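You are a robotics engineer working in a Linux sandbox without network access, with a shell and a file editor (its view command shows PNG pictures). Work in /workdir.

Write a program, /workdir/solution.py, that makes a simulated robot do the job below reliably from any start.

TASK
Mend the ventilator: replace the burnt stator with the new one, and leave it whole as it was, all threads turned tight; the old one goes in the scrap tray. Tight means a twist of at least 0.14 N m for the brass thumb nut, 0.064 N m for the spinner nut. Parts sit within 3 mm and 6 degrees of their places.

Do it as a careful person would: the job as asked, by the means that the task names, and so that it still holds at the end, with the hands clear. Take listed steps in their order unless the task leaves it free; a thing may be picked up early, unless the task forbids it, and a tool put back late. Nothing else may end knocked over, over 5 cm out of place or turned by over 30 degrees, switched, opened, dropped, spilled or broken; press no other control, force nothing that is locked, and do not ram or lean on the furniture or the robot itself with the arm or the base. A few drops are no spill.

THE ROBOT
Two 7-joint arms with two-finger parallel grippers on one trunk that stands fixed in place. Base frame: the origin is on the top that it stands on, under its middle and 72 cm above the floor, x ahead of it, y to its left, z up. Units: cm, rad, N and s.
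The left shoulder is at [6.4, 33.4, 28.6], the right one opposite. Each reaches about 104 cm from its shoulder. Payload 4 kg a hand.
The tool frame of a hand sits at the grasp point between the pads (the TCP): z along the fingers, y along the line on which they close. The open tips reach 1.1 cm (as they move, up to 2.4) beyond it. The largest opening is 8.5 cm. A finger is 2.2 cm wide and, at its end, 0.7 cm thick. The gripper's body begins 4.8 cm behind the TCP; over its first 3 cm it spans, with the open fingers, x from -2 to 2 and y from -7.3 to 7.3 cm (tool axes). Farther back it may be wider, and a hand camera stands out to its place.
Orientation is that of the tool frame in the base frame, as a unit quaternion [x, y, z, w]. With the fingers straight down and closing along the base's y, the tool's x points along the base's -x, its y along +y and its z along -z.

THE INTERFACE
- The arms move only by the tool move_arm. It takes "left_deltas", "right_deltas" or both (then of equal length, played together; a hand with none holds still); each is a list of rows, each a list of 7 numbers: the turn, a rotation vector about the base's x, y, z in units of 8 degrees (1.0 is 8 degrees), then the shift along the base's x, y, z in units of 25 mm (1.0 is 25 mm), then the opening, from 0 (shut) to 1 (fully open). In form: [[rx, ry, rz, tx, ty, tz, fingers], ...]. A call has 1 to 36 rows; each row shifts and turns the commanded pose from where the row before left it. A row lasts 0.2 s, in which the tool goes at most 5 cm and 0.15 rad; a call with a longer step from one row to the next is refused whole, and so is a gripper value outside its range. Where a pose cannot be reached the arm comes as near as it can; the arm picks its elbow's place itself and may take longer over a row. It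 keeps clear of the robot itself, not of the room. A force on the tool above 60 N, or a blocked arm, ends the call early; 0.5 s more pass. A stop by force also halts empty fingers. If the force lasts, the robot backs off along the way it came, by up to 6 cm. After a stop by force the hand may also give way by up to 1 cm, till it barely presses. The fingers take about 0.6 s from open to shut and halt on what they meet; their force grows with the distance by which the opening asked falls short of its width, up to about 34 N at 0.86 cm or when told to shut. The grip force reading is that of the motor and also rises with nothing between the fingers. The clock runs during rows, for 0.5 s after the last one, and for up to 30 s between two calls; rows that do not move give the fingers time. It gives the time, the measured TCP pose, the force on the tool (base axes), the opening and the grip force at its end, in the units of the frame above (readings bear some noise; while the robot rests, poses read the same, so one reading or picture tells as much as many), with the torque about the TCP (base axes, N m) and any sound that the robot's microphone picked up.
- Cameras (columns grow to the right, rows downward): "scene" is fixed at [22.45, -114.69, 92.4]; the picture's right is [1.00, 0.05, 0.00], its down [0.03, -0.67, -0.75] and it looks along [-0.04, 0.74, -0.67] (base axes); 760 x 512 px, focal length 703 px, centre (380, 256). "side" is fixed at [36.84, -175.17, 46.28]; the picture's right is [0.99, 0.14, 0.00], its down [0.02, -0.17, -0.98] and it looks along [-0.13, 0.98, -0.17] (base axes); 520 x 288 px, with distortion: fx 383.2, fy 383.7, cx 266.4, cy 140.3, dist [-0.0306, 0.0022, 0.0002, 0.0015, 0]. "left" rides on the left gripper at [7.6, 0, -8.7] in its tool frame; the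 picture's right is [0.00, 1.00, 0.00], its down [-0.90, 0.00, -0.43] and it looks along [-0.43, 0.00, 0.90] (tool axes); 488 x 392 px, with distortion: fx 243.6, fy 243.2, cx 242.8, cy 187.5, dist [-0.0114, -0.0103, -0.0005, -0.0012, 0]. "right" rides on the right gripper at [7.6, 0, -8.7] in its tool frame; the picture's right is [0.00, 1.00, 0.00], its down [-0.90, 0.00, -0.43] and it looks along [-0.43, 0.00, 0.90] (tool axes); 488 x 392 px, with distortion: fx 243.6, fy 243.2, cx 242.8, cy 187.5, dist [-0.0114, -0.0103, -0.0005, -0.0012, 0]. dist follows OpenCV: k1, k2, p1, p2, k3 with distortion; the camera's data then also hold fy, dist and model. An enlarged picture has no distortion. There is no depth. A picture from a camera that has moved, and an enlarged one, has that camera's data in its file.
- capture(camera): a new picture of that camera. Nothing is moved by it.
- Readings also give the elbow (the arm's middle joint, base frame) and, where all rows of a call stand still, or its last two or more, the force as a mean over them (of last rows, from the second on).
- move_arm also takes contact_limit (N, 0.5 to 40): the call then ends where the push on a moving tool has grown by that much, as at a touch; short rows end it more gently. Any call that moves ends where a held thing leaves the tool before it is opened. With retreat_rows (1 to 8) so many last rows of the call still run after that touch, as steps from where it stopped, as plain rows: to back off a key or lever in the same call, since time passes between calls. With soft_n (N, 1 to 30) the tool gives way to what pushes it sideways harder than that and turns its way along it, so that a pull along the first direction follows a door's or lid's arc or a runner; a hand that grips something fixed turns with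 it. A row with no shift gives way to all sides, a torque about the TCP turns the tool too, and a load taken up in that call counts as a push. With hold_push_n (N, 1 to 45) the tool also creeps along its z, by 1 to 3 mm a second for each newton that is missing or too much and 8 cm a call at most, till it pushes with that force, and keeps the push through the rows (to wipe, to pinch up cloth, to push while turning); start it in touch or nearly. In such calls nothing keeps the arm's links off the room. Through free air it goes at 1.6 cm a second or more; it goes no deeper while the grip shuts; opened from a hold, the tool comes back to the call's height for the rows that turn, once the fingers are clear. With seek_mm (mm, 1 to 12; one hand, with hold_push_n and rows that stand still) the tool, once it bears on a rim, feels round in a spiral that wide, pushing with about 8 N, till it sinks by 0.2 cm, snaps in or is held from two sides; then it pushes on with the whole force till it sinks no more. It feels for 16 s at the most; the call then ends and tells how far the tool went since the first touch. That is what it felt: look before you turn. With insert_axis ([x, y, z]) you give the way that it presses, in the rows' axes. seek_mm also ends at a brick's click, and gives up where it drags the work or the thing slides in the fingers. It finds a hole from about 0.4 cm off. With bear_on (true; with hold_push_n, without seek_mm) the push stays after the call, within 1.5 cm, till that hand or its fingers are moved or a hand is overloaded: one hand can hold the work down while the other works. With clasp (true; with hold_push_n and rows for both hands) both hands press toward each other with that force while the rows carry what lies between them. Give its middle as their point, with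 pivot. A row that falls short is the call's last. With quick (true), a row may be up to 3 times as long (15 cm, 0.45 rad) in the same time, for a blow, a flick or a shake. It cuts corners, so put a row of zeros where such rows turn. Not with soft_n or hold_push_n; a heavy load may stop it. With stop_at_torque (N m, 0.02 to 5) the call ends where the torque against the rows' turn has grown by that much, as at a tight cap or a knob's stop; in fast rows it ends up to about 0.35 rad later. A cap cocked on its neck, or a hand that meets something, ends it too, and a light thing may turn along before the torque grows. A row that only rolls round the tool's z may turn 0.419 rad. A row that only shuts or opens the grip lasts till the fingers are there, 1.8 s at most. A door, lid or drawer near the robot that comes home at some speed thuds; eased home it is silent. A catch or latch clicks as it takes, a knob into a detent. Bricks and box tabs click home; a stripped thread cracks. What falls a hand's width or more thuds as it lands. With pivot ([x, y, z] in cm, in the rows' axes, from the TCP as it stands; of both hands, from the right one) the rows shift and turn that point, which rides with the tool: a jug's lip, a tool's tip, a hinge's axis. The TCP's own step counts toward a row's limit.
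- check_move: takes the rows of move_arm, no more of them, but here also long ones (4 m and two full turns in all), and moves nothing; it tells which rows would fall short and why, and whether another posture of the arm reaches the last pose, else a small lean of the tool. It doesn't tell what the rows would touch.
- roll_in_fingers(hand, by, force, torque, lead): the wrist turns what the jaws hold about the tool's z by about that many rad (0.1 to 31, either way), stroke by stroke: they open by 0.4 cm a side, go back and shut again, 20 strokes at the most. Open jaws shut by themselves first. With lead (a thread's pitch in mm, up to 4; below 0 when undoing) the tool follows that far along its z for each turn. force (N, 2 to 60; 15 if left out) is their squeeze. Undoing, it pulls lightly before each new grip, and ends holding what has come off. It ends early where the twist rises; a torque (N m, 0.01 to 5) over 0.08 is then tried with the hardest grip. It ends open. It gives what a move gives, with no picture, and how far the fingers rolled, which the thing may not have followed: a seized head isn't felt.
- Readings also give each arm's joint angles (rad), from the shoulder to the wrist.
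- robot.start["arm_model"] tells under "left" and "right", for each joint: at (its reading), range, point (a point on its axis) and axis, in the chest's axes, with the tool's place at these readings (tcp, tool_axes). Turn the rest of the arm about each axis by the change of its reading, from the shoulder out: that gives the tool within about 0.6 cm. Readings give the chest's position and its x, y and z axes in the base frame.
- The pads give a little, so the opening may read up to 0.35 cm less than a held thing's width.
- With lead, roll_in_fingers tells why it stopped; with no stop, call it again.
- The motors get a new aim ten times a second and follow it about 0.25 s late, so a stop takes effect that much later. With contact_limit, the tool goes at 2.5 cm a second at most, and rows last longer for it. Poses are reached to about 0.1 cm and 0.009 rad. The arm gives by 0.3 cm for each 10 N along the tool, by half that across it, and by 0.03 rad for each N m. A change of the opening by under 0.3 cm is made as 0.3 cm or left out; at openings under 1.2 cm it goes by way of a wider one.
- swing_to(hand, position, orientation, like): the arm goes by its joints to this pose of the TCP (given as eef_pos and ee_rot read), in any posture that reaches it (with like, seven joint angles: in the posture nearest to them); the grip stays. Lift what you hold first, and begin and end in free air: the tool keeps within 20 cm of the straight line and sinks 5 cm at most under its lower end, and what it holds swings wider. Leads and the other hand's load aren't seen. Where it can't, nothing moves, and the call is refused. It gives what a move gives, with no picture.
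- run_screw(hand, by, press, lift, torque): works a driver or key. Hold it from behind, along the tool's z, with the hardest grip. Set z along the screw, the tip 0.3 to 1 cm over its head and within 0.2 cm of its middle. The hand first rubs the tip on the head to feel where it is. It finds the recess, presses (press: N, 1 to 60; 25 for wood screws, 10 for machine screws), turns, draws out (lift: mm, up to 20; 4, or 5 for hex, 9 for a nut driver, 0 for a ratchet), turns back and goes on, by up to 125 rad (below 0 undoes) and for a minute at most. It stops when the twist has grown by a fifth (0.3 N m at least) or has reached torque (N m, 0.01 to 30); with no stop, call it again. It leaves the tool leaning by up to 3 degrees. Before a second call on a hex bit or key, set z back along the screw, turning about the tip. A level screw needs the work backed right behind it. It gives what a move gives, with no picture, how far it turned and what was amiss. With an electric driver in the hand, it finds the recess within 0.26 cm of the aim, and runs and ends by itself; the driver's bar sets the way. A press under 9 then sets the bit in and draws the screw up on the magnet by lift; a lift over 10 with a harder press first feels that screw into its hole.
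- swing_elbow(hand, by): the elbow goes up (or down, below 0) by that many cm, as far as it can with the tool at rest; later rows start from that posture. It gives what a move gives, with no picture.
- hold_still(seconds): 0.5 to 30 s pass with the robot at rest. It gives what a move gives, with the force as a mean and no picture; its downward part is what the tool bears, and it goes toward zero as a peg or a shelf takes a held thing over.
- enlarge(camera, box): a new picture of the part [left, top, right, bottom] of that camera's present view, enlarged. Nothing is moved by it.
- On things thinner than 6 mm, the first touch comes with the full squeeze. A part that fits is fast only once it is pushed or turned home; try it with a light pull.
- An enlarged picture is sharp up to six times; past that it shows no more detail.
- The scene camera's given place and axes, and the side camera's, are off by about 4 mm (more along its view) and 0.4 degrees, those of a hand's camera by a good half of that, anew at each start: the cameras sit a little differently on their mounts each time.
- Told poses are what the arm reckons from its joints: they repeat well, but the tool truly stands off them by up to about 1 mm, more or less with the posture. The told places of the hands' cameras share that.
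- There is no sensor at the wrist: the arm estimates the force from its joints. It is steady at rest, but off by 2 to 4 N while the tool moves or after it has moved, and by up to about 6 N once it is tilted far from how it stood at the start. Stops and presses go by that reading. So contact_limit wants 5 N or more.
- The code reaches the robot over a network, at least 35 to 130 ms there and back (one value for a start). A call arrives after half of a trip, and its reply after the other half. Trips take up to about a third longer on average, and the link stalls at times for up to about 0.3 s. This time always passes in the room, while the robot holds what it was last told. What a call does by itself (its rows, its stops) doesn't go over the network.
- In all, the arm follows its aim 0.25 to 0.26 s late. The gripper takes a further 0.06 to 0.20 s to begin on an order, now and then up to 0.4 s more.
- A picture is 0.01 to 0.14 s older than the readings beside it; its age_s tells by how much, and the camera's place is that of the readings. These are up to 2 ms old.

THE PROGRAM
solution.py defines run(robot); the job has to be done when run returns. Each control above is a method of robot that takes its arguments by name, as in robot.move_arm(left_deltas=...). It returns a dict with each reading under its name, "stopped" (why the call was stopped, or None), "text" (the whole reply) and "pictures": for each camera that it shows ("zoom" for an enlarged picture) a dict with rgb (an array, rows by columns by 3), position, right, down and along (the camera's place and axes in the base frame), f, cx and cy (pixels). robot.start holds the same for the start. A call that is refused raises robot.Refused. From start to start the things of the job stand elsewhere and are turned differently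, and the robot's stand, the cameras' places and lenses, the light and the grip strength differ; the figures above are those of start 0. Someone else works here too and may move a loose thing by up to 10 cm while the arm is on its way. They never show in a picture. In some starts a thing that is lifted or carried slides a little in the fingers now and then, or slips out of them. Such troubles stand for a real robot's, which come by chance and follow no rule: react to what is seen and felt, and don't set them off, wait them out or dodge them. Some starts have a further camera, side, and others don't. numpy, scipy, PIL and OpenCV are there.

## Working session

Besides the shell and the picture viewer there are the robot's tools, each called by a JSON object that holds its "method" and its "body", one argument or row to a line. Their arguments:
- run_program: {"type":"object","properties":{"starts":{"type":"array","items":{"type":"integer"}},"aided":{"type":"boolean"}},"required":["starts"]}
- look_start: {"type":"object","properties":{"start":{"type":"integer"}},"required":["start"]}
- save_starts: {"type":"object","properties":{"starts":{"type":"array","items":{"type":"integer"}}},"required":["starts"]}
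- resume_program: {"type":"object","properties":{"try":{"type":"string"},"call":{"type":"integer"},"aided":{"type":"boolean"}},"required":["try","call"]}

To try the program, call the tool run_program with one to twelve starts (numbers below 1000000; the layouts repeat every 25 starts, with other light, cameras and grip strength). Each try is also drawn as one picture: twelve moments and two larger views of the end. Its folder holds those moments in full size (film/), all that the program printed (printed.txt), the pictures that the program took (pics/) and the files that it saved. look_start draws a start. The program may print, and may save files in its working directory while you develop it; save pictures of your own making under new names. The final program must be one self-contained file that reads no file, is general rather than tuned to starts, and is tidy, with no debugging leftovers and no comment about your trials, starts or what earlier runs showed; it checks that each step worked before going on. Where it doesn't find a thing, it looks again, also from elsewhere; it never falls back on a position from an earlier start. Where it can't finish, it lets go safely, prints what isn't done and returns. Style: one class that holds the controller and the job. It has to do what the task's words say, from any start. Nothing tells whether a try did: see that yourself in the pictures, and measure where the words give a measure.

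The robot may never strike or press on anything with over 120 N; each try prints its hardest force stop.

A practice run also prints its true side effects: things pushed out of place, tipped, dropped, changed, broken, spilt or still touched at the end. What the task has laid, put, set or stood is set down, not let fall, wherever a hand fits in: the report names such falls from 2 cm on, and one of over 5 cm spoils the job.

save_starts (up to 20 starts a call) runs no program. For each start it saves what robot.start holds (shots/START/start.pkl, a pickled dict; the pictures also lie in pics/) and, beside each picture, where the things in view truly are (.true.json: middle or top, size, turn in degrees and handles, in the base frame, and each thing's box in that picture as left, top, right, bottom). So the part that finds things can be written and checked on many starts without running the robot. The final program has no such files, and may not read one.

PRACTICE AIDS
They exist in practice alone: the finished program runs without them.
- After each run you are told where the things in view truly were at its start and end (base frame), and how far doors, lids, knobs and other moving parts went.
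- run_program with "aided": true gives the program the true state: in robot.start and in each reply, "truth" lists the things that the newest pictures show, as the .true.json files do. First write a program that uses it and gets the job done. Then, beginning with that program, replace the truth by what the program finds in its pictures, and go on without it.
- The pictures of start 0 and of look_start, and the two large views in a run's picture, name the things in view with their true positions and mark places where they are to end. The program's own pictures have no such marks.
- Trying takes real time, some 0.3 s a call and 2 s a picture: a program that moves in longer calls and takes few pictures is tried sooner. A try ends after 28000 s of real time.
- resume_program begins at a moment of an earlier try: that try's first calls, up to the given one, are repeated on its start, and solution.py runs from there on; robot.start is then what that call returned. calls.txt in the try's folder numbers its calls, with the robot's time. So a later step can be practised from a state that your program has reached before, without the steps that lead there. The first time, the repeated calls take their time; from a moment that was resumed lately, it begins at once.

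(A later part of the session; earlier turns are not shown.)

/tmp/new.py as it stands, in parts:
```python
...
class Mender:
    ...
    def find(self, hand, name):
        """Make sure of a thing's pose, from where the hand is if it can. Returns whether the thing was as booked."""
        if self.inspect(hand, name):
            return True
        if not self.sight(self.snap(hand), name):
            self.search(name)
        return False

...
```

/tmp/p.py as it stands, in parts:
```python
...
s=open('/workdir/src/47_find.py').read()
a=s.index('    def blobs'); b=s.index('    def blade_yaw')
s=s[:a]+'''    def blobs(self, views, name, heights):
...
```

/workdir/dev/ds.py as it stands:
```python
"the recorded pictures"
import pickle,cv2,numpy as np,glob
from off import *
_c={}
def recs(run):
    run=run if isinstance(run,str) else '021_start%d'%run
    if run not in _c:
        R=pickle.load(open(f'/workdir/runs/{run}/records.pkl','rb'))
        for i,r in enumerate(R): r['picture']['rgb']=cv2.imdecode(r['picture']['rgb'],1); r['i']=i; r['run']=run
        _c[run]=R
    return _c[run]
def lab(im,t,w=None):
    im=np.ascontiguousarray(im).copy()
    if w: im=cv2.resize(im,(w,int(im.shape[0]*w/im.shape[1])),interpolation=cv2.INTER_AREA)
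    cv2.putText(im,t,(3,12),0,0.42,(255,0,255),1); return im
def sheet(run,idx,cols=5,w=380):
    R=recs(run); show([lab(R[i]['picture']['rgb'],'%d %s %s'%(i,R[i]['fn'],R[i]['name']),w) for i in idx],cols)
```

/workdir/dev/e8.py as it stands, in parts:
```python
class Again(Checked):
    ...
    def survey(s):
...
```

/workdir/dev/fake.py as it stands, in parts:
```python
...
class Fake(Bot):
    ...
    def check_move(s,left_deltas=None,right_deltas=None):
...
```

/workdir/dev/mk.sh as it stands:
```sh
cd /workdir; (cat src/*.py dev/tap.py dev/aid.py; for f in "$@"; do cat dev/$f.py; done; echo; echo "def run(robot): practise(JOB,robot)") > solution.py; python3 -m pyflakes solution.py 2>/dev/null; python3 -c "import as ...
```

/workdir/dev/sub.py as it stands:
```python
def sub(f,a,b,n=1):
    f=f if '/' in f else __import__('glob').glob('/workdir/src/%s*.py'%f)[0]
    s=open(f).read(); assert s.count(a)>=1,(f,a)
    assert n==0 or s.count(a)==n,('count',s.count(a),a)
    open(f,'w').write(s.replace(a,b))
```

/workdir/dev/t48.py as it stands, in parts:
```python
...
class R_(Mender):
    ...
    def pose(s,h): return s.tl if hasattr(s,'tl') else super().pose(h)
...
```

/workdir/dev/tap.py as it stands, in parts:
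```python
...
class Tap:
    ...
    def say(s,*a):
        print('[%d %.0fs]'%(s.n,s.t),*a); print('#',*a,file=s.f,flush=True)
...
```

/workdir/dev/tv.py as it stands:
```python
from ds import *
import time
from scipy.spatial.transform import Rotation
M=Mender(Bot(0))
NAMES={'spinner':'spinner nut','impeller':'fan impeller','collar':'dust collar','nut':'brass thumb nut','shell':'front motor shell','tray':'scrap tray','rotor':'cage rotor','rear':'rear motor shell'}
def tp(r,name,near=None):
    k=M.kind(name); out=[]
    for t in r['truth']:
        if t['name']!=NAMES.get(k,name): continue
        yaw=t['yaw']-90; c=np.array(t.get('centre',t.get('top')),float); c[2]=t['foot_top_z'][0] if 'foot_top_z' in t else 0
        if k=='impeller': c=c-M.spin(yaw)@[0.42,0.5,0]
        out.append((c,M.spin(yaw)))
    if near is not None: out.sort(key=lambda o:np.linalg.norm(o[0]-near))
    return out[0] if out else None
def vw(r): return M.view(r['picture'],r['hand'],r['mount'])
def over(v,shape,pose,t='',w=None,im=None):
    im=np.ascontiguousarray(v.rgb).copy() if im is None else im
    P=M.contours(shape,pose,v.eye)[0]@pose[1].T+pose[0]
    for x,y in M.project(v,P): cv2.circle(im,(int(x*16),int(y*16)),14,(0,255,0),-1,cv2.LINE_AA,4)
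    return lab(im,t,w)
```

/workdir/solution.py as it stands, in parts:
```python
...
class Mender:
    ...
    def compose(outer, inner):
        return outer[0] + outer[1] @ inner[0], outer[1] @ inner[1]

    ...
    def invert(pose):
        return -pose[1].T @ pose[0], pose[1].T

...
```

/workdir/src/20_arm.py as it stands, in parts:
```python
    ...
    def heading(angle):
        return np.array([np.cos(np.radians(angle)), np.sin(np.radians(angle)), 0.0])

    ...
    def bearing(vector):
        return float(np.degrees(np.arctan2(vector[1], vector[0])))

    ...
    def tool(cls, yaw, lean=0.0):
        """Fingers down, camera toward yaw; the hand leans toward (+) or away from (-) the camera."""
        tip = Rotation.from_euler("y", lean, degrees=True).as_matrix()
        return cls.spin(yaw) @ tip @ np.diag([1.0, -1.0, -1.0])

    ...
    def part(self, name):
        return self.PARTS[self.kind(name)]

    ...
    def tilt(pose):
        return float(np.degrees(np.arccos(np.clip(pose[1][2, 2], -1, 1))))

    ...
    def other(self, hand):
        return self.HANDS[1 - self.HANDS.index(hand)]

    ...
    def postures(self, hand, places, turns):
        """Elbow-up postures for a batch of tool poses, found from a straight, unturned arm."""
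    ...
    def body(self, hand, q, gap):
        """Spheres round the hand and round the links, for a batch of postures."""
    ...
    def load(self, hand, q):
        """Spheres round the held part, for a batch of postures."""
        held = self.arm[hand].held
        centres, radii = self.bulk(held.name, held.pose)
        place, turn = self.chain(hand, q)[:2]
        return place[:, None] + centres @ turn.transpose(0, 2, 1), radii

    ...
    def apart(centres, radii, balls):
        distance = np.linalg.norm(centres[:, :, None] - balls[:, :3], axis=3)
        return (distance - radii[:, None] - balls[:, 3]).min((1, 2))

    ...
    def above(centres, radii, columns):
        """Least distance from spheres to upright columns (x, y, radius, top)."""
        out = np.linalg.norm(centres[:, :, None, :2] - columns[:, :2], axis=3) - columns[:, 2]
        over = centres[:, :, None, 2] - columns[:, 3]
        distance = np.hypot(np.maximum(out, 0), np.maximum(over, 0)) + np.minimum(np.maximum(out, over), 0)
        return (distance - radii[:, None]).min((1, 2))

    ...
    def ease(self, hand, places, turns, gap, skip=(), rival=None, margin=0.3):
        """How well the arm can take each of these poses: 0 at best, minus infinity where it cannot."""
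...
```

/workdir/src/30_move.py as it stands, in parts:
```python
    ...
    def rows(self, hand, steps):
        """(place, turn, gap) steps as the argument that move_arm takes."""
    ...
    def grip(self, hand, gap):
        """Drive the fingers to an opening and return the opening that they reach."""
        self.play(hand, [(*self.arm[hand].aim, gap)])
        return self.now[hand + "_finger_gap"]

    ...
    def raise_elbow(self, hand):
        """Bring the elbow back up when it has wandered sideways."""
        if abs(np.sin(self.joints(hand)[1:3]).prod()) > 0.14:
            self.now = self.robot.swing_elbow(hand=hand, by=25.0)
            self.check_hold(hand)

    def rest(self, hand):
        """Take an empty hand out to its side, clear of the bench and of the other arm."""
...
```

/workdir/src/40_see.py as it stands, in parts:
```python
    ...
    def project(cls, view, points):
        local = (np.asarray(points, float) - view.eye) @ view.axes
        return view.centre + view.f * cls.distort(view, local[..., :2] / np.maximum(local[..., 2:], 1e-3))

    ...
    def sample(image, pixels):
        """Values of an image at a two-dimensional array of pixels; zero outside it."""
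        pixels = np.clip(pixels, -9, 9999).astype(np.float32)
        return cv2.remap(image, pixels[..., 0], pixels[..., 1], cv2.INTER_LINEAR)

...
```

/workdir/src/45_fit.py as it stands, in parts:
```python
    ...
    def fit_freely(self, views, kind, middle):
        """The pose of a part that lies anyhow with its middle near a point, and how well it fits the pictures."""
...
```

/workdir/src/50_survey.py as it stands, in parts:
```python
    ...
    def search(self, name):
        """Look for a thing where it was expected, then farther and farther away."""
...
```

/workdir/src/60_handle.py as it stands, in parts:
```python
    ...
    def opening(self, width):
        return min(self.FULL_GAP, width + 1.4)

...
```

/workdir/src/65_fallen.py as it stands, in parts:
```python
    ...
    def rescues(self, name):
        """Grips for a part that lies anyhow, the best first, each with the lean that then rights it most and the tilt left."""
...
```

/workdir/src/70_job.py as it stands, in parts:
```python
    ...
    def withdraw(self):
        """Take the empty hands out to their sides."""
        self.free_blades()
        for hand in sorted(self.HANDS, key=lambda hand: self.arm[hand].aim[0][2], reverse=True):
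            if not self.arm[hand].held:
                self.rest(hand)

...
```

```bash
cd /workdir && cat runs/0[34]*/log.txt | grep "check_move.*fall short" | sed 's/.*(row [0-9]*: //; s/[-0-9.]\+/N/g' | cut -c1-200 | sort | uniq -c | sort -rn | head -20
cd dev; cat > e9.py <<'E'
class Asking(Again):
    def mend(s):
        s.survey(); name='new stator'; s.search(name); s.withdraw(); t0=time.process_time(); G=s.rescues(name); s.robot.say(len(G),'cpu',time.process_time()-t0,[a.points[0] for a in s.arm.values()])
        for g in G[:60]:
            q=s.postures(g.hand,g.pose[0][None],g.pose[1][None])[0]; (c,r),_=s.body(g.hand,q,s.opening(g.width)); feet=np.array([(*a.points[0,:2],4.8,30.) for a in s.arm.values()])
            T=[s.robot.check_move(**s.rows(g.hand,[(*g.pose,gap)]))['text'] for gap in (s.opening(g.width),0.5)]
            print(g.hand,g.yaw,g.width,'left %.0f r %.1f feet %.1f'%(g.left,g.rating,s.above(c,r,feet)[0]),T[0][T[0].find('(row'):][8:250].replace('\n',' ') if 'short' in T[0] else 'OK','| shut:','none' if 'no clear' in T[1] else 'ok')
JOB=Asking
E
python3 - <<'E'
from sub import sub
sub('65','(askew < 16.0)','(askew < (16.0 if sides else 24.0))')
E
sh mk.sh e8 e9
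```

```text
     19 the arm would meet the other arm; short by N cm and N rad; no clear posture reaches the last pose from here; it does with the tool turned by [N, N, N] rad about ']
     10 the arm would meet the other arm; short by N cm and N rad; no clear posture reaches the last pose from here; it does with the tool turned by [N, N, N] rad about th']
     10 the arm would meet the other arm; short by N cm and N rad; no clear posture reaches the last pose from here; it does with the tool turned by [N, N, N] rad abou']
     10 the arm would meet the other arm; short by N cm and N rad; another posture of the arm reaches the last pose)']
      9 the arm would meet the other arm; short by N cm and N rad; no clear posture reaches the last pose from here; it does with the tool turned by [N, N, N] rad about']
      8 the arm would meet the other arm; short by N cm and N rad; no clear posture reaches the last pose from here; it does with the tool turned by [N, N, N] rad about t']
      5 the arm would meet the robot's body; short by N cm and N rad; no clear posture reaches the last pose from here)"]
      3 the arm would meet the robot's body; short by N cm and N rad; another posture of the arm reaches the last pose)"]
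      2 the arm would meet the robot's body; short by N cm and N rad; no clear posture reaches the last pose from here; it does with the tool turned by [N, N, N] rad about"]
      2 the arm would meet the robot's body; short by N cm and N rad; no clear posture reaches the last pose from here; it does with the tool turned by [N, N, N] rad abo"]
      2 the arm would meet the other arm; short by N cm and N rad; no clear posture reaches the last pose from here; it does with the tool turned by [N, N, N] rad abo']
      2 the arm would meet the other arm; short by N cm and N rad; no clear posture reaches the last pose from here; it does with the tool turned by [N, N, N] rad ']
      1 the arm would meet the robot's body; short by N cm and N rad; no clear posture reaches the last pose from here; it does with the tool turned by [N, N, N] rad ab"]
      1 the arm would meet the robot's body; short by N cm and N rad; no clear posture reaches the last pose from here; it does with the tool turned by [N, N, N] ra"]
      1 the arm would meet the other arm; short by N cm and N rad; no clear posture reaches the last pose from here; it does with the tool turned by [N, N, N] rad ab']
      1 the arm would meet the other arm; short by N cm and N rad; no clear posture reaches the last pose from here; it does with the tool turned by [N, N, N] rad a']
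```

{"method": "resume_program", "body": {
  "try": "042_start114",
  "call": 522,
  "aided": true
}}

```text
start 114: the program ran to its end; ended at 1141 s after 255 calls; force stops 0; side effects: none; picture: runs/045_start114/film.png
truly, at the start (base frame, cm): rear motor shell middle [19.2, -25.0, 5.0], turned 90.0 degrees; new stator middle [12.4, -45.9, 2.2], turned 147.0 degrees; front motor shell middle [19.2, -25.0, 7.0], turned 90.0 degrees; fan impeller middle [19.6, -24.5, 12.1], turned 90.0 degrees; dust collar middle [19.2, -25.0, 9.5], turned 90.0 degrees; brass thumb nut middle [22.1, -27.9, 8.3], turned 90.0 degrees; brass thumb nut middle [16.3, -22.1, 8.3], turned 90.0 degrees; spinner nut middle [19.2, -25.0, 15.0], turned 90.0 degrees; burnt stator middle [19.2, -25.0, 4.3], turned 90.0 degrees; scrap tray top [20.7, 4.0, 0.4], turned -90.0 degrees
truly, at the end (base frame, cm): rear motor shell middle [19.2, -25.0, 5.0], turned 90.0 degrees; new stator middle [13.7, -38.6, 3.8], turned -136.0 degrees; cage rotor middle [19.2, -24.9, 7.6], turned 127.0 degrees; front motor shell middle [1.4, -19.1, 1.8], turned 90.0 degrees; fan impeller middle [24.4, 24.3, 1.7], turned 17.0 degrees; dust collar middle [22.5, -10.0, 0.7], turned 90.0 degrees; brass thumb nut middle [16.5, -13.0, 0.9], turned -76.0 degrees; brass thumb nut middle [9.0, -14.5, 0.9], turned -153.0 degrees; spinner nut middle [12.0, -10.0, 1.2], turned -151.0 degrees; burnt stator middle [20.8, 3.9, 2.6], turned 90.0 degrees; scrap tray top [20.7, 4.0, 0.4], turned -90.0 degrees
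y; short by 5.8 cm and 0.175 rad; no clear posture reaches the last pose from here) | shut: none
left 216.0 7.4 left 90 r -15.7 feet -0.0 the arm would meet the robot's body; short by 5.4 cm and 0.157 rad; no clear posture reaches the last pose from here) | shut: none
left 210.0 7.4 left 90 r -16.3 feet 0.1 joint 6, 7 at its end (1 is at the shoulder); short by 25.4 cm and 0.785 rad; no clear posture reaches the last pose from here) | shut: none
left 30.0 7.4 left 90 r -16.3 feet 0.1 the arm would meet the robot's body; short by 4.3 cm and 0.017 rad; no clear posture reaches the last pose from here) | shut: none
left 30.0 7.4 left 90 r -16.7 feet 0.2 the arm would meet the robot's body; short by 4.1 cm and 0.035 rad; no clear posture reaches the last pose from here) | shut: none
left 210.0 7.4 left 90 r -16.8 feet 0.2 joint 6, 7 at its end (1 is at the shoulder); short by 25.0 cm and 0.768 rad; no clear posture reaches the last pose from here) | shut: none
right 216.0 7.4 left 90 r -16.8 feet -0.0 the arm would meet the robot's body; short by 2.1 cm and 0.105 rad; no clear posture reaches the last pose from here; it does with the tool turned by [-0.07, 0.401, -0.314] rad about the base axes) | shut: none
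left 210.0 7.4 left 90 r -17.3 feet 0.4 joint 6, 7 at its end (1 is at the shoulder); short by 25.1 cm and 0.768 rad; no clear posture reaches the last pose from here) | shut: none
right 210.0 7.4 left 90 r -18.3 feet 0.4 the arm would meet the robot's body; short by 1.7 cm and 0.087 rad; no clear posture reaches the last pose from here; it does with the tool turned by [-0.017, 0.419, -0.314] rad about the base axes) | shut: none
right 312.0 4.3 left 90 r -24.8 feet 5.5 OK | shut: ok
right 318.0 4.3 left 90 r -24.9 feet 5.8 OK | shut: ok
right 132.0 4.3 left 90 r -25.1 feet 6.0 OK | shut: ok
right 138.0 4.3 left 90 r -25.1 feet 6.3 OK | shut: ok
right 132.0 4.3 left 90 r -25.2 feet 5.6 OK | shut: ok
right 138.0 4.3 left 90 r -25.3 feet 5.9 OK | shut: ok
right 306.0 4.3 left 90 r -25.3 feet 5.2 OK | shut: ok
right 324.0 4.3 left 90 r -25.5 feet 6.1 OK | shut: ok
right 126.0 4.3 left 90 r -25.6 feet 5.7 OK | shut: ok
right 126.0 4.3 left 90 r -25.7 feet 5.2 OK | shut: ok
right 144.0 4.3 left 90 r -25.8 feet 6.6 OK | shut: ok
right 144.0 4.3 left 90 r -25.9 feet 6.2 OK | shut: ok
right 300.0 4.3 left 90 r -26.3 feet 4.8 OK | shut: ok
right 120.0 4.3 left 90 r -26.5 feet 5.4 OK | shut: ok
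right 120.0 4.3 left 90 r -26.7 feet 4.9 OK | shut: ok
[255 1134s] DONE
```

```bash
cd /workdir/dev && python3 - <<'E'
from sub import sub
sub('30','''    def travel(self, hand, goal, gap=None):''','''    def attainable(self, hand, pose):
        """Ask the robot whether this arm can take a pose in any posture, once the other is out of the way."""
        self.rest(self.other(hand))
        return "no clear posture" not in self.robot.check_move(**self.rows(hand, [(*pose, self.arm[hand].gap)]))["text"]

    def travel(self, hand, goal, gap=None):''')
sub('65','''            if (grip.hand, round(grip.lean / 20)) in tried:
''','''            if (grip.hand, round(grip.lean / 20)) in tried or not self.attainable(grip.hand, grip.pose):
''')
sub('65','''        return max(plans, key=lambda plan: plan[0])[1:] if plans else None
''','''        return next((plan[1:] for plan in sorted(plans, key=lambda plan: -plan[0]) if self.attainable(*plan[1:3])), None)
''')
E
cat > e10.py <<'E'
class Probing(Checked):
    def mend(s):
        for h in sorted(s.HANDS,key=lambda h:-abs(s.arm[h].aim[0][1])): s.raise_elbow(h); s.rest(h)
        rng=np.random.default_rng(0); out=[]; feet=np.array([(*a.points[0,:2],4.8,30.) for a in s.arm.values()])
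        for centre,kind in ((feet[1,:2],'foot'),(np.zeros(2),'mast')):
            n=0
            while n<260:
                h=s.HANDS[rng.integers(2)]; p=np.r_[centre,rng.uniform(2.5,6)]+s.heading(rng.uniform(0,360))*rng.uniform(6,15); R=s.tool(rng.uniform(0,360),rng.choice([-60,-45,-30,-15,0,0,15,30,45]))
                if not np.isfinite(s.ease(h,p[None],R[None],3.6,margin=-0.6)[0]): continue
                q=s.postures(h,p[None],R[None])[0]; room=[]
                for gap in (3.6,8.5):
                    (c,r),_=s.body(h,q,gap); room.append(s.above(c,r,feet)[0] if kind=='foot' else s.apart(c,r,s.MAST+[0,0,0,0.7])[0])
                if room[1]>3: continue
                n+=1; T=[s.robot.check_move(**s.rows(h,[(p,R,gap)]))['text'] for gap in (3.6,8.5)]
                out.append((kind,h,p,R,q,room,T))
        pickle.dump((feet,out),open('probe.pkl','wb'))
JOB=Probing
E
sh mk.sh e10
```

```text
(no output)
```

{"method": "resume_program", "body": {
  "try": "042_start114",
  "call": 2,
  "aided": true
}}

```text
start 114: the program ran to its end; ended at 142 s after 1052 calls; force stops 0; side effects: none; picture: runs/046_start114/film.png
truly, at the start (base frame, cm): rear motor shell middle [19.2, -25.0, 5.0], turned 90.0 degrees; new stator middle [12.4, -45.9, 2.2], turned 147.0 degrees; front motor shell middle [19.2, -25.0, 7.0], turned 90.0 degrees; fan impeller middle [19.6, -24.5, 12.1], turned 90.0 degrees; dust collar middle [19.2, -25.0, 9.5], turned 90.0 degrees; brass thumb nut middle [22.1, -27.9, 8.3], turned 90.0 degrees; brass thumb nut middle [16.3, -22.1, 8.3], turned 90.0 degrees; spinner nut middle [19.2, -25.0, 15.0], turned 90.0 degrees; burnt stator middle [19.2, -25.0, 4.3], turned 90.0 degrees; scrap tray top [20.7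, 4.0, 0.4], turned -90.0 degrees
truly, at the end (base frame, cm): rear motor shell middle [19.2, -25.0, 5.0], turned 90.0 degrees; new stator middle [12.4, -45.9, 2.2], turned 147.0 degrees; front motor shell middle [19.2, -25.0, 7.0], turned 90.0 degrees; fan impeller middle [19.6, -24.5, 12.1], turned 90.0 degrees; dust collar middle [19.2, -25.0, 9.5], turned 90.0 degrees; brass thumb nut middle [22.1, -27.9, 8.3], turned 90.0 degrees; brass thumb nut middle [16.3, -22.1, 8.3], turned 90.0 degrees; spinner nut middle [19.2, -25.0, 15.0], turned 90.0 degrees; burnt stator middle [19.2, -25.0, 4.3], turned 90.0 degrees; scrap tray top [20.7, 4.0, 0.4], turned -90.0 degrees
[5 14s] swing right
[1052 27s] DONE
```

```bash
cd /workdir/dev && cat > t53.py <<'E'
from tv import *
feet,out=pickle.load(open('../runs/046_start114/probe.pkl','rb')); print(feet)
print('gap matters',sum(('no clear' in o[6][0])!=('no clear' in o[6][1]) for o in out),len(out))
for kind in ('foot','mast'):
  for g in (0,1):
    O=[o for o in out if o[0]==kind]; room=np.array([o[5][g] for o in O]); bad=np.array(['no clear' in o[6][g] for o in O])
    print(kind,(3.6,8.5)[g],' '.join('%.1f:%d/%d'%(a,bad[(room>=a)&(room<a+.5)].sum(),((room>=a)&(room<a+.5)).sum()) for a in np.arange(-2,4.5,.5)))
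E
python3 t53.py
```

```text
[[  6.    33.01   4.8   30.  ]
 [  6.   -32.99   4.8   30.  ]]
gap matters 0 520
foot 3.6 -2.0:0/0 -1.5:0/0 -1.0:8/8 -0.5:38/43 0.0:21/33 0.5:24/49 1.0:17/36 1.5:10/26 2.0:0/21 2.5:0/14 3.0:0/16 3.5:0/9 4.0:0/3
foot 8.5 -2.0:8/8 -1.5:11/11 -1.0:20/20 -0.5:34/38 0.0:29/48 0.5:12/28 1.0:2/27 1.5:0/34 2.0:0/21 2.5:0/23 3.0:0/0 3.5:0/0 4.0:0/0
mast 3.6 -2.0:0/0 -1.5:0/0 -1.0:3/8 -0.5:13/54 0.0:5/46 0.5:1/46 1.0:0/31 1.5:0/30 2.0:0/17 2.5:0/10 3.0:0/7 3.5:0/10 4.0:0/1
mast 8.5 -2.0:5/7 -1.5:10/17 -1.0:4/23 -0.5:1/47 0.0:1/34 0.5:0/44 1.0:0/27 1.5:0/21 2.0:0/24 2.5:0/15 3.0:0/0 3.5:0/0 4.0:0/0
```

```bash
cd /workdir/dev && python3 - <<'E'
from sub import sub
sub('/workdir/dev/e10.py','''        rng=np''','''        for h in s.HANDS: s.grip(h,3.6)
        rng=np''')
sub('/workdir/dev/e10.py','''['text'] for gap in (3.6,8.5)]''','''['text'] for gap in (3.6,)]*2''')
E
sh mk.sh e10
```

```text
(no output)
```

{"method": "resume_program", "body": {
  "try": "042_start114",
  "call": 2,
  "aided": true
}}

```text
start 114: the program ran to its end; ended at 88 s after 534 calls; force stops 0; side effects: none; picture: runs/047_start114/film.png
truly, at the start (base frame, cm): rear motor shell middle [19.2, -25.0, 5.0], turned 90.0 degrees; new stator middle [12.4, -45.9, 2.2], turned 147.0 degrees; front motor shell middle [19.2, -25.0, 7.0], turned 90.0 degrees; fan impeller middle [19.6, -24.5, 12.1], turned 90.0 degrees; dust collar middle [19.2, -25.0, 9.5], turned 90.0 degrees; brass thumb nut middle [22.1, -27.9, 8.3], turned 90.0 degrees; brass thumb nut middle [16.3, -22.1, 8.3], turned 90.0 degrees; spinner nut middle [19.2, -25.0, 15.0], turned 90.0 degrees; burnt stator middle [19.2, -25.0, 4.3], turned 90.0 degrees; scrap tray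 top [20.7, 4.0, 0.4], turned -90.0 degrees
truly, at the end (base frame, cm): rear motor shell middle [19.2, -25.0, 5.0], turned 90.0 degrees; new stator middle [12.4, -45.9, 2.2], turned 147.0 degrees; front motor shell middle [19.2, -25.0, 7.0], turned 90.0 degrees; fan impeller middle [19.6, -24.5, 12.1], turned 90.0 degrees; dust collar middle [19.2, -25.0, 9.5], turned 90.0 degrees; brass thumb nut middle [22.1, -27.9, 8.3], turned 90.0 degrees; brass thumb nut middle [16.3, -22.1, 8.3], turned 90.0 degrees; spinner nut middle [19.2, -25.0, 15.0], turned 90.0 degrees; burnt stator middle [19.2, -25.0, 4.3], turned 90.0 degrees; scrap tray top [20.7, 4.0, 0.4], turned -90.0 degrees
[5 14s] swing right
[534 30s] DONE
```

```bash
cd /workdir/dev && sed -i 's/046_/047_/' t53.py && python3 t53.py
```

```text
[[  6.    33.01   4.8   30.  ]
 [  6.   -32.99   4.8   30.  ]]
gap matters 0 520
foot 3.6 -2.0:0/0 -1.5:0/0 -1.0:8/8 -0.5:37/43 0.0:15/33 0.5:6/49 1.0:0/36 1.5:0/26 2.0:0/21 2.5:0/14 3.0:0/16 3.5:0/9 4.0:0/3
foot 8.5 -2.0:8/8 -1.5:10/11 -1.0:12/20 -0.5:16/38 0.0:10/48 0.5:3/28 1.0:2/27 1.5:3/34 2.0:0/21 2.5:0/23 3.0:0/0 3.5:0/0 4.0:0/0
mast 3.6 -2.0:0/0 -1.5:0/0 -1.0:3/8 -0.5:4/54 0.0:0/46 0.5:0/46 1.0:0/31 1.5:0/30 2.0:0/17 2.5:0/10 3.0:0/7 3.5:0/10 4.0:0/1
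mast 8.5 -2.0:1/7 -1.5:1/17 -1.0:1/23 -0.5:1/47 0.0:1/34 0.5:1/44 1.0:0/27 1.5:0/21 2.0:0/24 2.5:0/15 3.0:0/0 3.5:0/0 4.0:0/0
```

```bash
cd /workdir/dev && python3 - <<'E'
from sub import sub
sub('30','''    def attainable(self, hand, pose):
        """Ask the robot whether this arm can take a pose in any posture, once the other is out of the way."""
        self.rest(self.other(hand))
        return "no clear posture" not in self.robot.check_move(**self.rows(hand, [(*pose, self.arm[hand].gap)]))["text"]
''','''    def attainable(self, hand, pose, gap):
        """Set the opening, clear the other arm away and ask the robot whether any posture gives a pose."""
        self.rest(self.other(hand))
        if gap != self.arm[hand].gap:
            self.grip(hand, gap)
        return "no clear posture" not in self.robot.check_move(**self.rows(hand, [(*pose, gap)]))["text"]
''')
sub('65','''            if (grip.hand, round(grip.lean / 20)) in tried or not self.attainable(grip.hand, grip.pose):
                continue
            tried.add((grip.hand, round(grip.lean / 20)))
''','''            way = grip.hand, round(grip.lean / 20)
            if way in tried or not self.attainable(grip.hand, grip.pose, self.opening(grip.width)):
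                continue
            tried.add(way)
''')
sub('65','''        return next((plan[1:] for plan in sorted(plans, key=lambda plan: -plan[0]) if self.attainable(*plan[1:3])), None)
''','''        for _, hand, start, shift in sorted(plans, key=lambda plan: -plan[0]):
            if self.attainable(hand, start, self.NUDGE_GAP):
                return hand, start, shift
        return None
''')
E
sh mk.sh e8
```

```text
(no output)
```

{"method": "resume_program", "body": {
  "try": "042_start114",
  "call": 522,
  "aided": true
}}

```text
start 114: the program ran to its end; ended at 1461 s after 401 calls; force stops 0; side effects: none; picture: runs/048_start114/film.png
truly, at the start (base frame, cm): rear motor shell middle [19.2, -25.0, 5.0], turned 90.0 degrees; new stator middle [12.4, -45.9, 2.2], turned 147.0 degrees; front motor shell middle [19.2, -25.0, 7.0], turned 90.0 degrees; fan impeller middle [19.6, -24.5, 12.1], turned 90.0 degrees; dust collar middle [19.2, -25.0, 9.5], turned 90.0 degrees; brass thumb nut middle [22.1, -27.9, 8.3], turned 90.0 degrees; brass thumb nut middle [16.3, -22.1, 8.3], turned 90.0 degrees; spinner nut middle [19.2, -25.0, 15.0], turned 90.0 degrees; burnt stator middle [19.2, -25.0, 4.3], turned 90.0 degrees; scrap tray top [20.7, 4.0, 0.4], turned -90.0 degrees
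truly, at the end (base frame, cm): rear motor shell middle [19.2, -24.9, 5.0], turned 90.0 degrees; new stator middle [19.2, -24.9, 4.3], turned -90.0 degrees; cage rotor middle [19.2, -24.9, 7.6], turned 127.0 degrees; front motor shell middle [1.4, -19.1, 1.8], turned 90.0 degrees; fan impeller middle [24.4, 24.3, 1.7], turned 17.0 degrees; dust collar middle [22.5, -10.0, 0.7], turned 90.0 degrees; brass thumb nut middle [16.5, -13.0, 0.9], turned -76.0 degrees; brass thumb nut middle [9.0, -14.5, 0.9], turned -153.0 degrees; spinner nut middle [12.0, -10.0, 1.2], turned -151.0 degrees; burnt stator middle [20.8, 3.9, 2.6], turned 90.0 degrees; scrap tray top [20.7, 4.0, 0.4], turned -90.0 degrees
 0.0], 312.0)
[226 1151s] set_down right [24.0, -41.5, 0.0] 312.0
[228 1153s] lose new stator
[232 1160s] lose new stator
[233 1160s] LOST new stator ['new stato [23.9, -42.9, 3.7] y-132 t90']
[233 1160s] regain new stator
[233 1160s] search new stator
[251 1182s]    guesses new stator [[23.9, -43.0, 4.4]] recs to 33
[251 1182s] examine new stator [23.87, -43.0, 4.4]
[275 1210s]       free fit 4 views [23.76, -43.0, 3.73] tilt 92 toward 48 a 0.57 cpu 31
[275 1210s]    examined new stator True ([23.76, -43.0, 3.73], 92, None) lost TRUE ['new stato [23.9, -42.9, 3.7] y-132 t90'] rec 41
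[277 1245s] swing right
[279 1247s] stand_up new stator left yaw 48.0 lean 45 -> -47 left 0 width 7.4 rating -2.3 to [16.5, -43.0, 0.0] -132.0
[290 1268s] put_aside left ([16.5, -43.0, 0.0], -132.0)
[290 1268s] set_down left [16.5, -43.0, 0.0] -132.0
[293 1276s] lose new stator
[297 1284s] lose new stator
[298 1284s] LOST new stator ['new stato [16.4, -43.2, 2.2] y-132 t180']
[298 1284s] regain new stator
[298 1284s] search new stator
[305 1296s] swing left
[326 1320s]    guesses new stator [[16.3, -43.0, 3.2]] recs to 45
[326 1320s] examine new stator [16.3, -42.97, 3.2]
[354 1346s]       free fit 4 views [16.42, -43.17, 2.09] tilt 0 toward -58 a 0.51 cpu 28
[354 1346s]    examined new stator True ([16.42, -43.17, 2.15], 0, 0.52) stands TRUE ['new stato [16.4, -43.2, 2.2] y-132 t180'] rec 53
[354 1346s] install new stator
[359 1383s]    seat new stator 0.45 ('err', [0.02, 0.06]) 0.2 ['rear moto [19.2, -25.0, 5.0] y90 t0', 'cage roto [19.2, -24.9, 7.6] y127 t0']
[359 1383s] take new stator right -60 -221.75
[365 1399s]    inspect new stator True 0.64 [16.43, -43.19, 0.0] err [0.03, 0.01, 0.0] 0.1 tilt 180  rec 55
[372 1408s] insert right 180.18
[384 1430s]    held new stator True 0.44 moved [-0.02, -0.03, 0.0] tilt 0.4 err [0.08, 0.02, 0.1] -0.1 tilt 180 rec 56
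[394 1447s]    inspect new stator True 0.53 [19.22, -24.91, 2.15] err [0.02, -0.01, -0.05] 0.1 tilt 180 built rec 57
[394 1447s] withdraw
[399 1458s] swing right
[401 1461s] ['rear moto [19.2, -24.9, 5.0] y90 t0', 'new stato [19.2, -24.9, 4.3] y-90 t180', 'cage roto [19.2, -24.9, 7.6] y127 t0', 'front mot [1.4, -19.1, 1.8] y90 t0', 'fan impel [24.4, 24.3, 1.7] y17 t0', 'dust coll [22.5, -10.0, 0.7] y90 t0', 'brass thu [16.5, -13.0, 0.9] y-76 t0', 'brass thu [9.0, -14.5, 0.9] y-153 t0', 'spinner n [12.0, -10.0, 1.2] y-151 t0', 'burnt sta [20.8, 3.9, 2.6] y90 t0', 'scrap tra [20.7, 4.0, 0.4] y-90 tNone']
[401 1461s] DONE
```

```bash
cd /workdir; grep '^\[' runs/048_start114/printed.txt | grep -v "search\|regain\|guesses\| lose \|swing\|examine new" | cut -c1-200 | head -14
```

```text
[139 1035s] {'base': [19.2, -25.0, 0.0], 'rotor': [19.2, -25.0, 0.0], 'shell': [1.4, -19.1, 0.0], 'second nut': [9.0, -14.5, 0.0], 'first nut': [16.5, -13.0, 0.0], 'impeller': [23.8, 24.6, 0.0], 'spin
[140 1035s] LOST new stator ['new stato [13.7, -38.6, 3.8] y-136 t70']
[197 1103s]       free fit 4 views [13.68, -38.59, 3.89] tilt 110 toward 44 a 0.56 cpu 25
[197 1103s]    examined new stator True ([13.68, -38.59, 3.89], 110, None) lost TRUE ['new stato [13.7, -38.6, 3.8] y-136 t70'] rec 29
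[215 1135s] stand_up new stator right yaw 312.0 lean 45 -> 45 left 90 width 4.3 rating -24.8 to [24.0, -41.5, 0.0] 312.0
[226 1151s] put_aside right ([24.0, -41.5, 0.0], 312.0)
[226 1151s] set_down right [24.0, -41.5, 0.0] 312.0
[233 1160s] LOST new stator ['new stato [23.9, -42.9, 3.7] y-132 t90']
[275 1210s]       free fit 4 views [23.76, -43.0, 3.73] tilt 92 toward 48 a 0.57 cpu 31
[275 1210s]    examined new stator True ([23.76, -43.0, 3.73], 92, None) lost TRUE ['new stato [23.9, -42.9, 3.7] y-132 t90'] rec 41
[279 1247s] stand_up new stator left yaw 48.0 lean 45 -> -47 left 0 width 7.4 rating -2.3 to [16.5, -43.0, 0.0] -132.0
[290 1268s] put_aside left ([16.5, -43.0, 0.0], -132.0)
[290 1268s] set_down left [16.5, -43.0, 0.0] -132.0
[298 1284s] LOST new stator ['new stato [16.4, -43.2, 2.2] y-132 t180']
```

```bash
cd /workdir/dev && python3 - <<'E'
from tv import *
R=recs('048_start114'); a=R[55]['picture']['rgb'][...,::-1]; b=cv2.imread('/workdir/runs/042_start114/pics/560_zoom.png')
c=cv2.imread('/workdir/runs/042_start114/pics/1451_zoom.png'); d=cv2.imread('/workdir/runs/042_start114/pics/690_zoom.png')
f=lambda i: cv2.resize(i,(700,562),interpolation=cv2.INTER_AREA)
print(a.shape,b.shape)
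cv2.imwrite('/workdir/pics/faces.png',np.vstack([np.hstack([f(b),f(a)]),np.hstack([f(c),f(d)])]))
E
```

```text
(392, 488, 3) (392, 488, 3)
```

View /workdir/pics/faces.png

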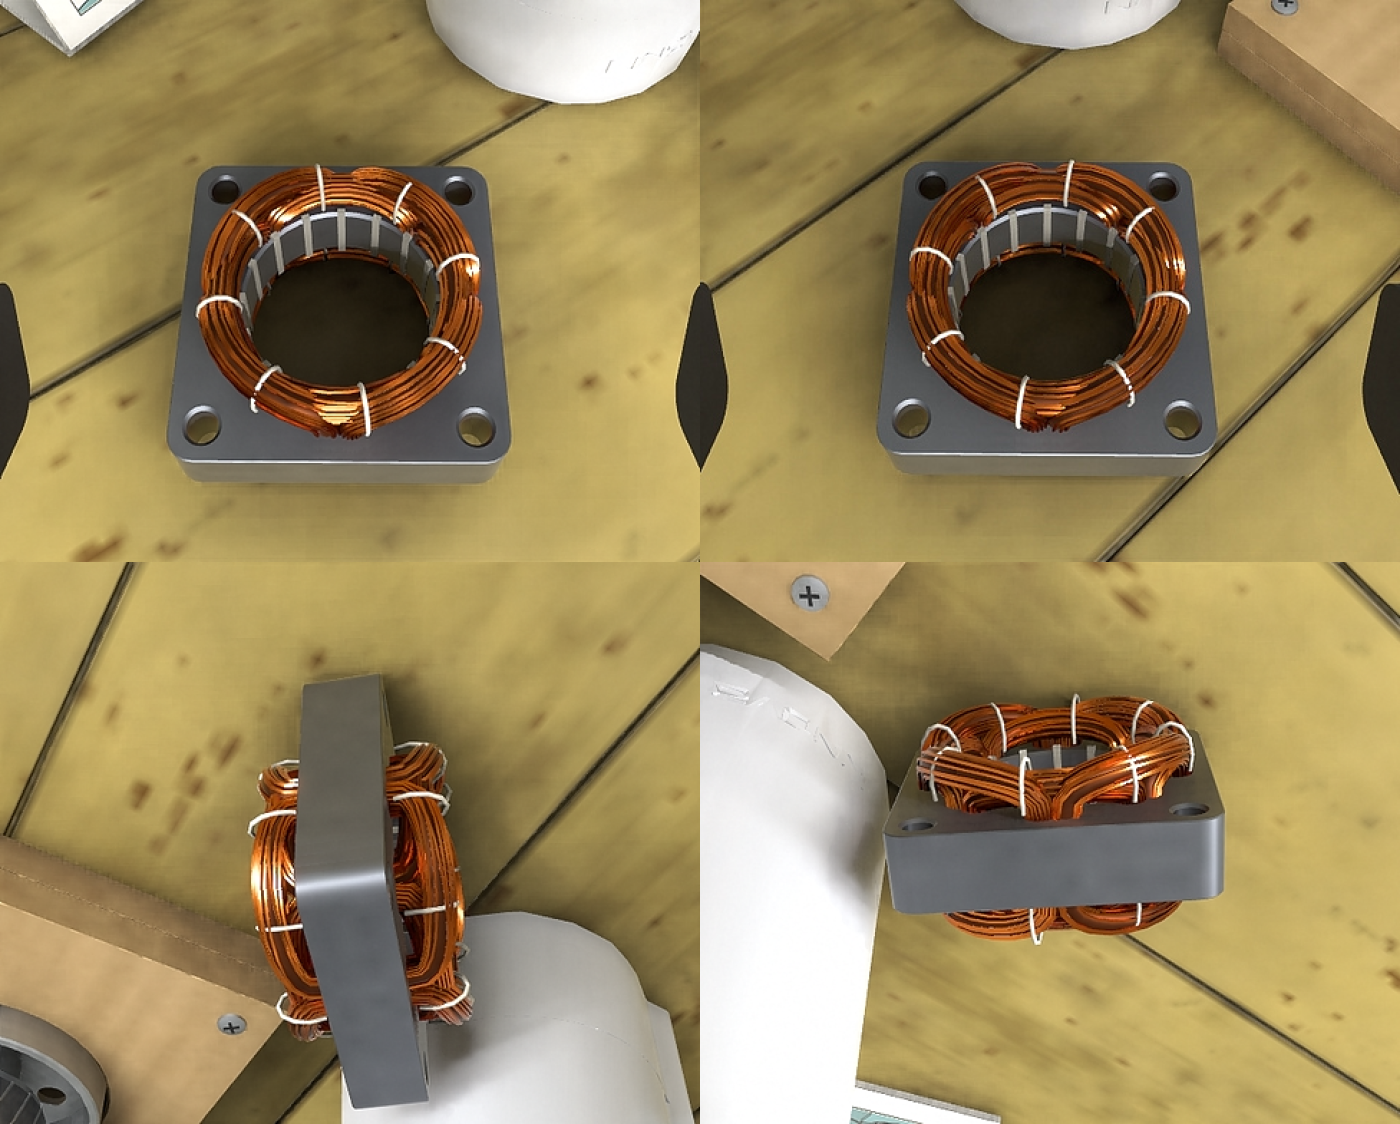

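```bash
cd /workdir/dev && grep -n "def sample" -A8 ../src/40_see.py; grep -n "def fit_freely" -A40 ../src/45_fit.py; python3 - <<'E'
from sub import sub
sub('47','''    def tray_view(self, view):''','''    def lacing(self, views, pose):
        """The stator's faces differ only in where their white lacing lies: above zero if it is as at this pose, else below."""
        angles, score = np.arange(0, 360, 1.0), 0.0
        for view, (level, facing) in product(views, ((0.05, -1), (4.3, 1))):
            rings = np.array([[radius * self.heading(angle) + level * self.UP for angle in angles] for radius in (2.6, 2.8, 3.0)])
            if facing * (self.compose(self.invert(pose), (view.eye, np.eye(3)))[0][2] - level) > 0:
                white = self.sample(view.rgb[..., 2].astype(np.float32), self.project(view, pose[0] + rings @ pose[1].T))
                score += (ndimage.white_tophat(white, (1, 9), mode="wrap") ** 2).sum(0) @ np.sin(np.radians(8 * angles))
        return score

    def tray_view(self, view):''')
E
cat > t54.py <<'E'
from tv import *
import ds
single=[];multi=[]
for d in sorted(glob.glob('/workdir/runs/0[34]*/records.pkl')):
    run=d.split('/')[-2]; R=pickle.load(open(d,'rb')); G={}
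    for r in R:
        if r['name']!='new stator' or r['fn'] not in('inspect','fallen'): continue
        t=[t for t in r['truth'] if t['name']=='new stator']
        if not t: continue
        t=t[0]; r['picture']['rgb']=cv2.imdecode(r['picture']['rgb'],1)
        if r['fn']=='inspect' and t['tilt']==0:
            p=tp(r,'new stator'); single.append(M.lacing([vw(r)],p)/1e4)
            if single[-1]<3: print('weak',run,r['call'],single[-1])
        elif r['fn']=='fallen': G.setdefault(tuple(r['guess'][0]),[]).append((r,t))
    for p,L in G.items():
        if np.linalg.norm(np.array(p)-L[0][1]['centre'])<4: multi.append((run,np.array(p),L))
print(len(single),np.percentile(single,(0,5,25,50,100)).round(1)); pickle.dump(multi,open('/tmp/multi.pkl','wb')); print(len(multi),[(m[0],m[2][0][1]['tilt']) for m in multi])
E
head -12 off.py; cd .. && cat src/*.py > solution.py; cd dev; python3 t54.py
```

```text
40:    def sample(image, pixels):
41-        """Values of an image at a two-dimensional array of pixels; zero outside it."""
42-        pixels = np.clip(pixels, -9, 9999).astype(np.float32)
43-        return cv2.remap(image, pixels[..., 0], pixels[..., 1], cv2.INTER_LINEAR)
44-
45-    @staticmethod
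46-    def grid(low, high, step, height=0.0):
47-        x, y = np.meshgrid(*(np.arange(a, b, step) for a, b in zip(low[:2], high[:2])), indexing="ij")
48-        return np.stack([x, y, np.full_like(x, height, dtype=float)], -1)
125:    def fit_freely(self, views, kind, middle):
126-        """The pose of a part that lies anyhow with its middle near a point, and how well it fits the pictures."""
127-        part, radius = self.PARTS[kind], self.extent(kind)[0]
128-        step, turns, period = 0.17 * radius, [], part.period if kind in ("stator", "shell") else 0
129-        rolls = {"stator": range(0, 90, 15), "shell": range(0, 180, 45)}.get(kind, [0])
130-        for tilt in np.arange(0, part.tilts + 1, 15.0):
131-            sides = np.linspace(0, 360, max(1, round(24 * np.sin(np.radians(tilt)))), endpoint=False)
132-            turns += [Rotation.from_euler("ZYZ", (side, tilt, roll), degrees=True).as_matrix() for side, roll in product(sides, rolls)]
133-        reach = range(-15, 16) if kind == "impeller" else range(-4, 5)
134-        rises = np.arange((part.height / 2 - middle[2]) / step, 13.0, 2.5)
135-        shifts = np.array(list(product(reach, reach, rises[rises > -13.0]))) * step
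136-        fits, pixel = [], np.linalg.norm(views[0].eye - middle) / views[0].f[0]
137-        standing = self.fit(views, kind, (middle * [1, 1, 0], np.eye(3)), (max(reach) * step, max(reach) * step, 0, period / 2))
138-        if part.radius > 2.0 and standing[1] > 0.55:
139-            return standing
140-        for pose in self.scan(views, kind, middle, turns, shifts, 0.6 * step):
141-            if all(pose[1][:, 2] @ other[1][:, 2] < 0.9 for other, _ in fits):
142-                moves = np.kron(np.diag([step, step / radius]), pose[1].T)[:6 if period else 5]
143-                pose = self.polish(views, kind, pose, moves, [0.6 * step])[0]
144-                rolled = pose[1] @ self.spin(np.arange(0, period + 1, 5.0))
145-                pose = self.scan(views, kind, self.middle(kind, pose), rolled, np.zeros((1, 3)), 0.2 * step)[0]
146-                fits.append(self.polish(views, kind, pose, moves, (0.3 * step, 1.3 * pixel)))
147-                if len(fits) == (8 if part.radius > 2.0 else 24):
148-                    break
149-        fits = [standing] + [fit for fit in fits if self.middle(kind, fit[0])[2] > 0.3 * part.height]
150-        return max(fits, key=lambda fit: self.merit(fit[1], [self.contours(kind, fit[0], view.eye) for view in views]))
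151-
"offline access to the program's class"
import glob,json,pickle,types,numpy as np,cv2,sys,os
from PIL import Image
src=''.join(open(f).read() for f in sorted(glob.glob('/workdir/src/*.py')))
mod=types.ModuleType('sol'); exec(compile(src,'sol','exec'),mod.__dict__); Mender=mod.Mender
class Bot:
    class Refused(Exception): pass
    def __init__(s,k): s.start=pickle.load(open('/workdir/shots/%d/start.pkl'%k,'rb'))
def load(f):
    p=json.load(open(f[:-4]+'.json')); p={k:(np.array(v) if isinstance(v,list) else v) for k,v in p.items()}; p['rgb']=np.array(Image.open(f).convert('RGB')); return p
def truth(k):
    out={}
weak 033_start73 43 -3.4196146010334103
weak 033_start78 22 -20.488966412727123
weak 033_start78 30 -4.486311433759831
weak 033_start79 30 2.6295030587824946
weak 033_start83 36 -2.7428072542542954
weak 034_start83 36 1.295300178389657
weak 035_start1103 23 -19.12331353464527
weak 035_start1113 34 -1.0152687665232534
weak 036_start1128 21 -20.361999254104347
weak 036_start1128 29 -39.942845621211234
weak 037_start1107 35 -31.524349654523334
weak 037_start1134 54 0.1258492357376478
weak 040_start1175 39 -1.9339965946809077
222 [-39.9   1.4  69.2 100.7 180.5]
19 [('033_start72', 180), ('033_start72', 180), ('033_start83', 0), ('035_start1104', 0), ('036_start1125', 0), ('036_start1128', 0), ('037_start1123', 0), ('044_start114', 70), ('044_start114', 70), ('044_start114', 70), ('044_start114', 70), ('044_start114', 70), ('044_start114', 70), ('044_start114', 70), ('044_start114', 90), ('045_start114', 70), ('048_start114', 70), ('048_start114', 90), ('048_start114', 180)]
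```

```bash
cd /workdir/dev && cat > t55.py <<'E'
from tv import *
import sys
for run,p,L in pickle.load(open('/tmp/multi.pkl','rb'))[int(sys.argv[1])::2]:
    V=[vw(r) for r,t in L]; t=L[0][1]
    for r,_ in L: M.arm[r['hand']].tint=r['tint']
    pose,a=M.fit_freely(V,'stator',p); sc=[round(M.lacing([v],pose)/1e4) for v in V]
    if sum(sc)<0: pose=M.compose(pose,(4.3*M.UP,np.diag([1.,-1,-1])))
    print(run,'true tilt',t['tilt'],'yaw',t['yaw'],'-> tilt %.0f toward %.0f a %.2f'%(M.tilt(pose),M.bearing(pose[1][:,2]),a),sc,flush=True)
E
(OMP_NUM_THREADS=1 python3 t55.py 0 > /tmp/a.txt & OMP_NUM_THREADS=1 python3 t55.py 1 > /tmp/b.txt; wait); cat /tmp/a.txt /tmp/b.txt | sort
```

```text
033_start72 true tilt 180 yaw -43.0 -> tilt 180 toward 0 a 0.65 [-105, -138, -141, -136]
033_start72 true tilt 180 yaw 134.0 -> tilt 180 toward 71 a 0.50 [-110, -132, -175, -169]
033_start83 true tilt 0 yaw 137.0 -> tilt 0 toward 0 a 0.75 [151, 132, 104, 128]
035_start1104 true tilt 0 yaw 66.0 -> tilt 0 toward 0 a 0.66 [88, 82, 74, 74]
036_start1125 true tilt 0 yaw 176.0 -> tilt 1 toward -51 a 0.56 [101, 122, 118, 108]
036_start1128 true tilt 0 yaw 163.0 -> tilt 0 toward 0 a 0.66 [146, 124, 128, 134]
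037_start1123 true tilt 0 yaw 6.0 -> tilt 0 toward 73 a 0.47 [104, 194, 179, 161]
044_start114 true tilt 70 yaw -136.0 -> tilt 70 toward -136 a 0.50 [75, 80, 50, 49]
044_start114 true tilt 70 yaw -136.0 -> tilt 70 toward -136 a 0.52 [82, 116, 0, 66]
044_start114 true tilt 70 yaw -136.0 -> tilt 70 toward -136 a 0.53 [83, 87, 61, 58]
044_start114 true tilt 70 yaw -136.0 -> tilt 70 toward -136 a 0.57 [-79, -45, -67, -85]
044_start114 true tilt 70 yaw -136.0 -> tilt 70 toward -136 a 0.58 [-71, -66, -73, -77]
044_start114 true tilt 70 yaw -136.0 -> tilt 70 toward -136 a 0.58 [-75, -81, -113, -69]
044_start114 true tilt 70 yaw -136.0 -> tilt 71 toward -136 a 0.51 [76, 108, 44, 49]
044_start114 true tilt 90 yaw 23.0 -> tilt 90 toward -140 a 0.52 [50, 47, 136, 100]
045_start114 true tilt 70 yaw -136.0 -> tilt 71 toward -136 a 0.55 [82, 88, 0, 68]
048_start114 true tilt 180 yaw -132.0 -> tilt 180 toward 109 a 0.51 [-104, -174, -199, -192]
048_start114 true tilt 70 yaw -136.0 -> tilt 70 toward -136 a 0.54 [-73, -61, -81, -56]
048_start114 true tilt 90 yaw -132.0 -> tilt 88 toward -132 a 0.55 [-11, 7, -103, -37]
```

```bash
cd /workdir/dev && python3 - <<'E'
from sub import sub
sub('65','''            return False
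        if self.tilt(pose) < 25.0:
''','''            return False
        if name == "new stator" and self.lacing(views, pose) < 0:
            pose = self.compose(pose, (part.height * self.UP, np.diag([1.0, -1.0, -1.0])))
        if self.tilt(pose) < 25.0:
''')
sub('47','''"""The stator's faces differ only in where their white lacing lies: above zero if it is as at this pose, else below."""''','''"""The stator's faces are mirror images: above zero if its white lacing fits this pose, below if the reversed one."""''')
E
sh mk.sh e8; wc -l ../runs/048_start114/calls.txt; sed -n '1,2p;296,299p;818,821p' ../runs/048_start114/calls.txt
```

```text
923 ../runs/048_start114/calls.txt
1 2.5 s swing_elbow
2 3.4 s swing_elbow
296 474.7 s move_arm
297 478.9 s move_arm
298 482.9 s move_arm
299 486.9 s move_arm
818 1281.7 s move_arm
819 1283.8 s move_arm
820 1284.0 s capture
821 1284.9 s swing_elbow
```

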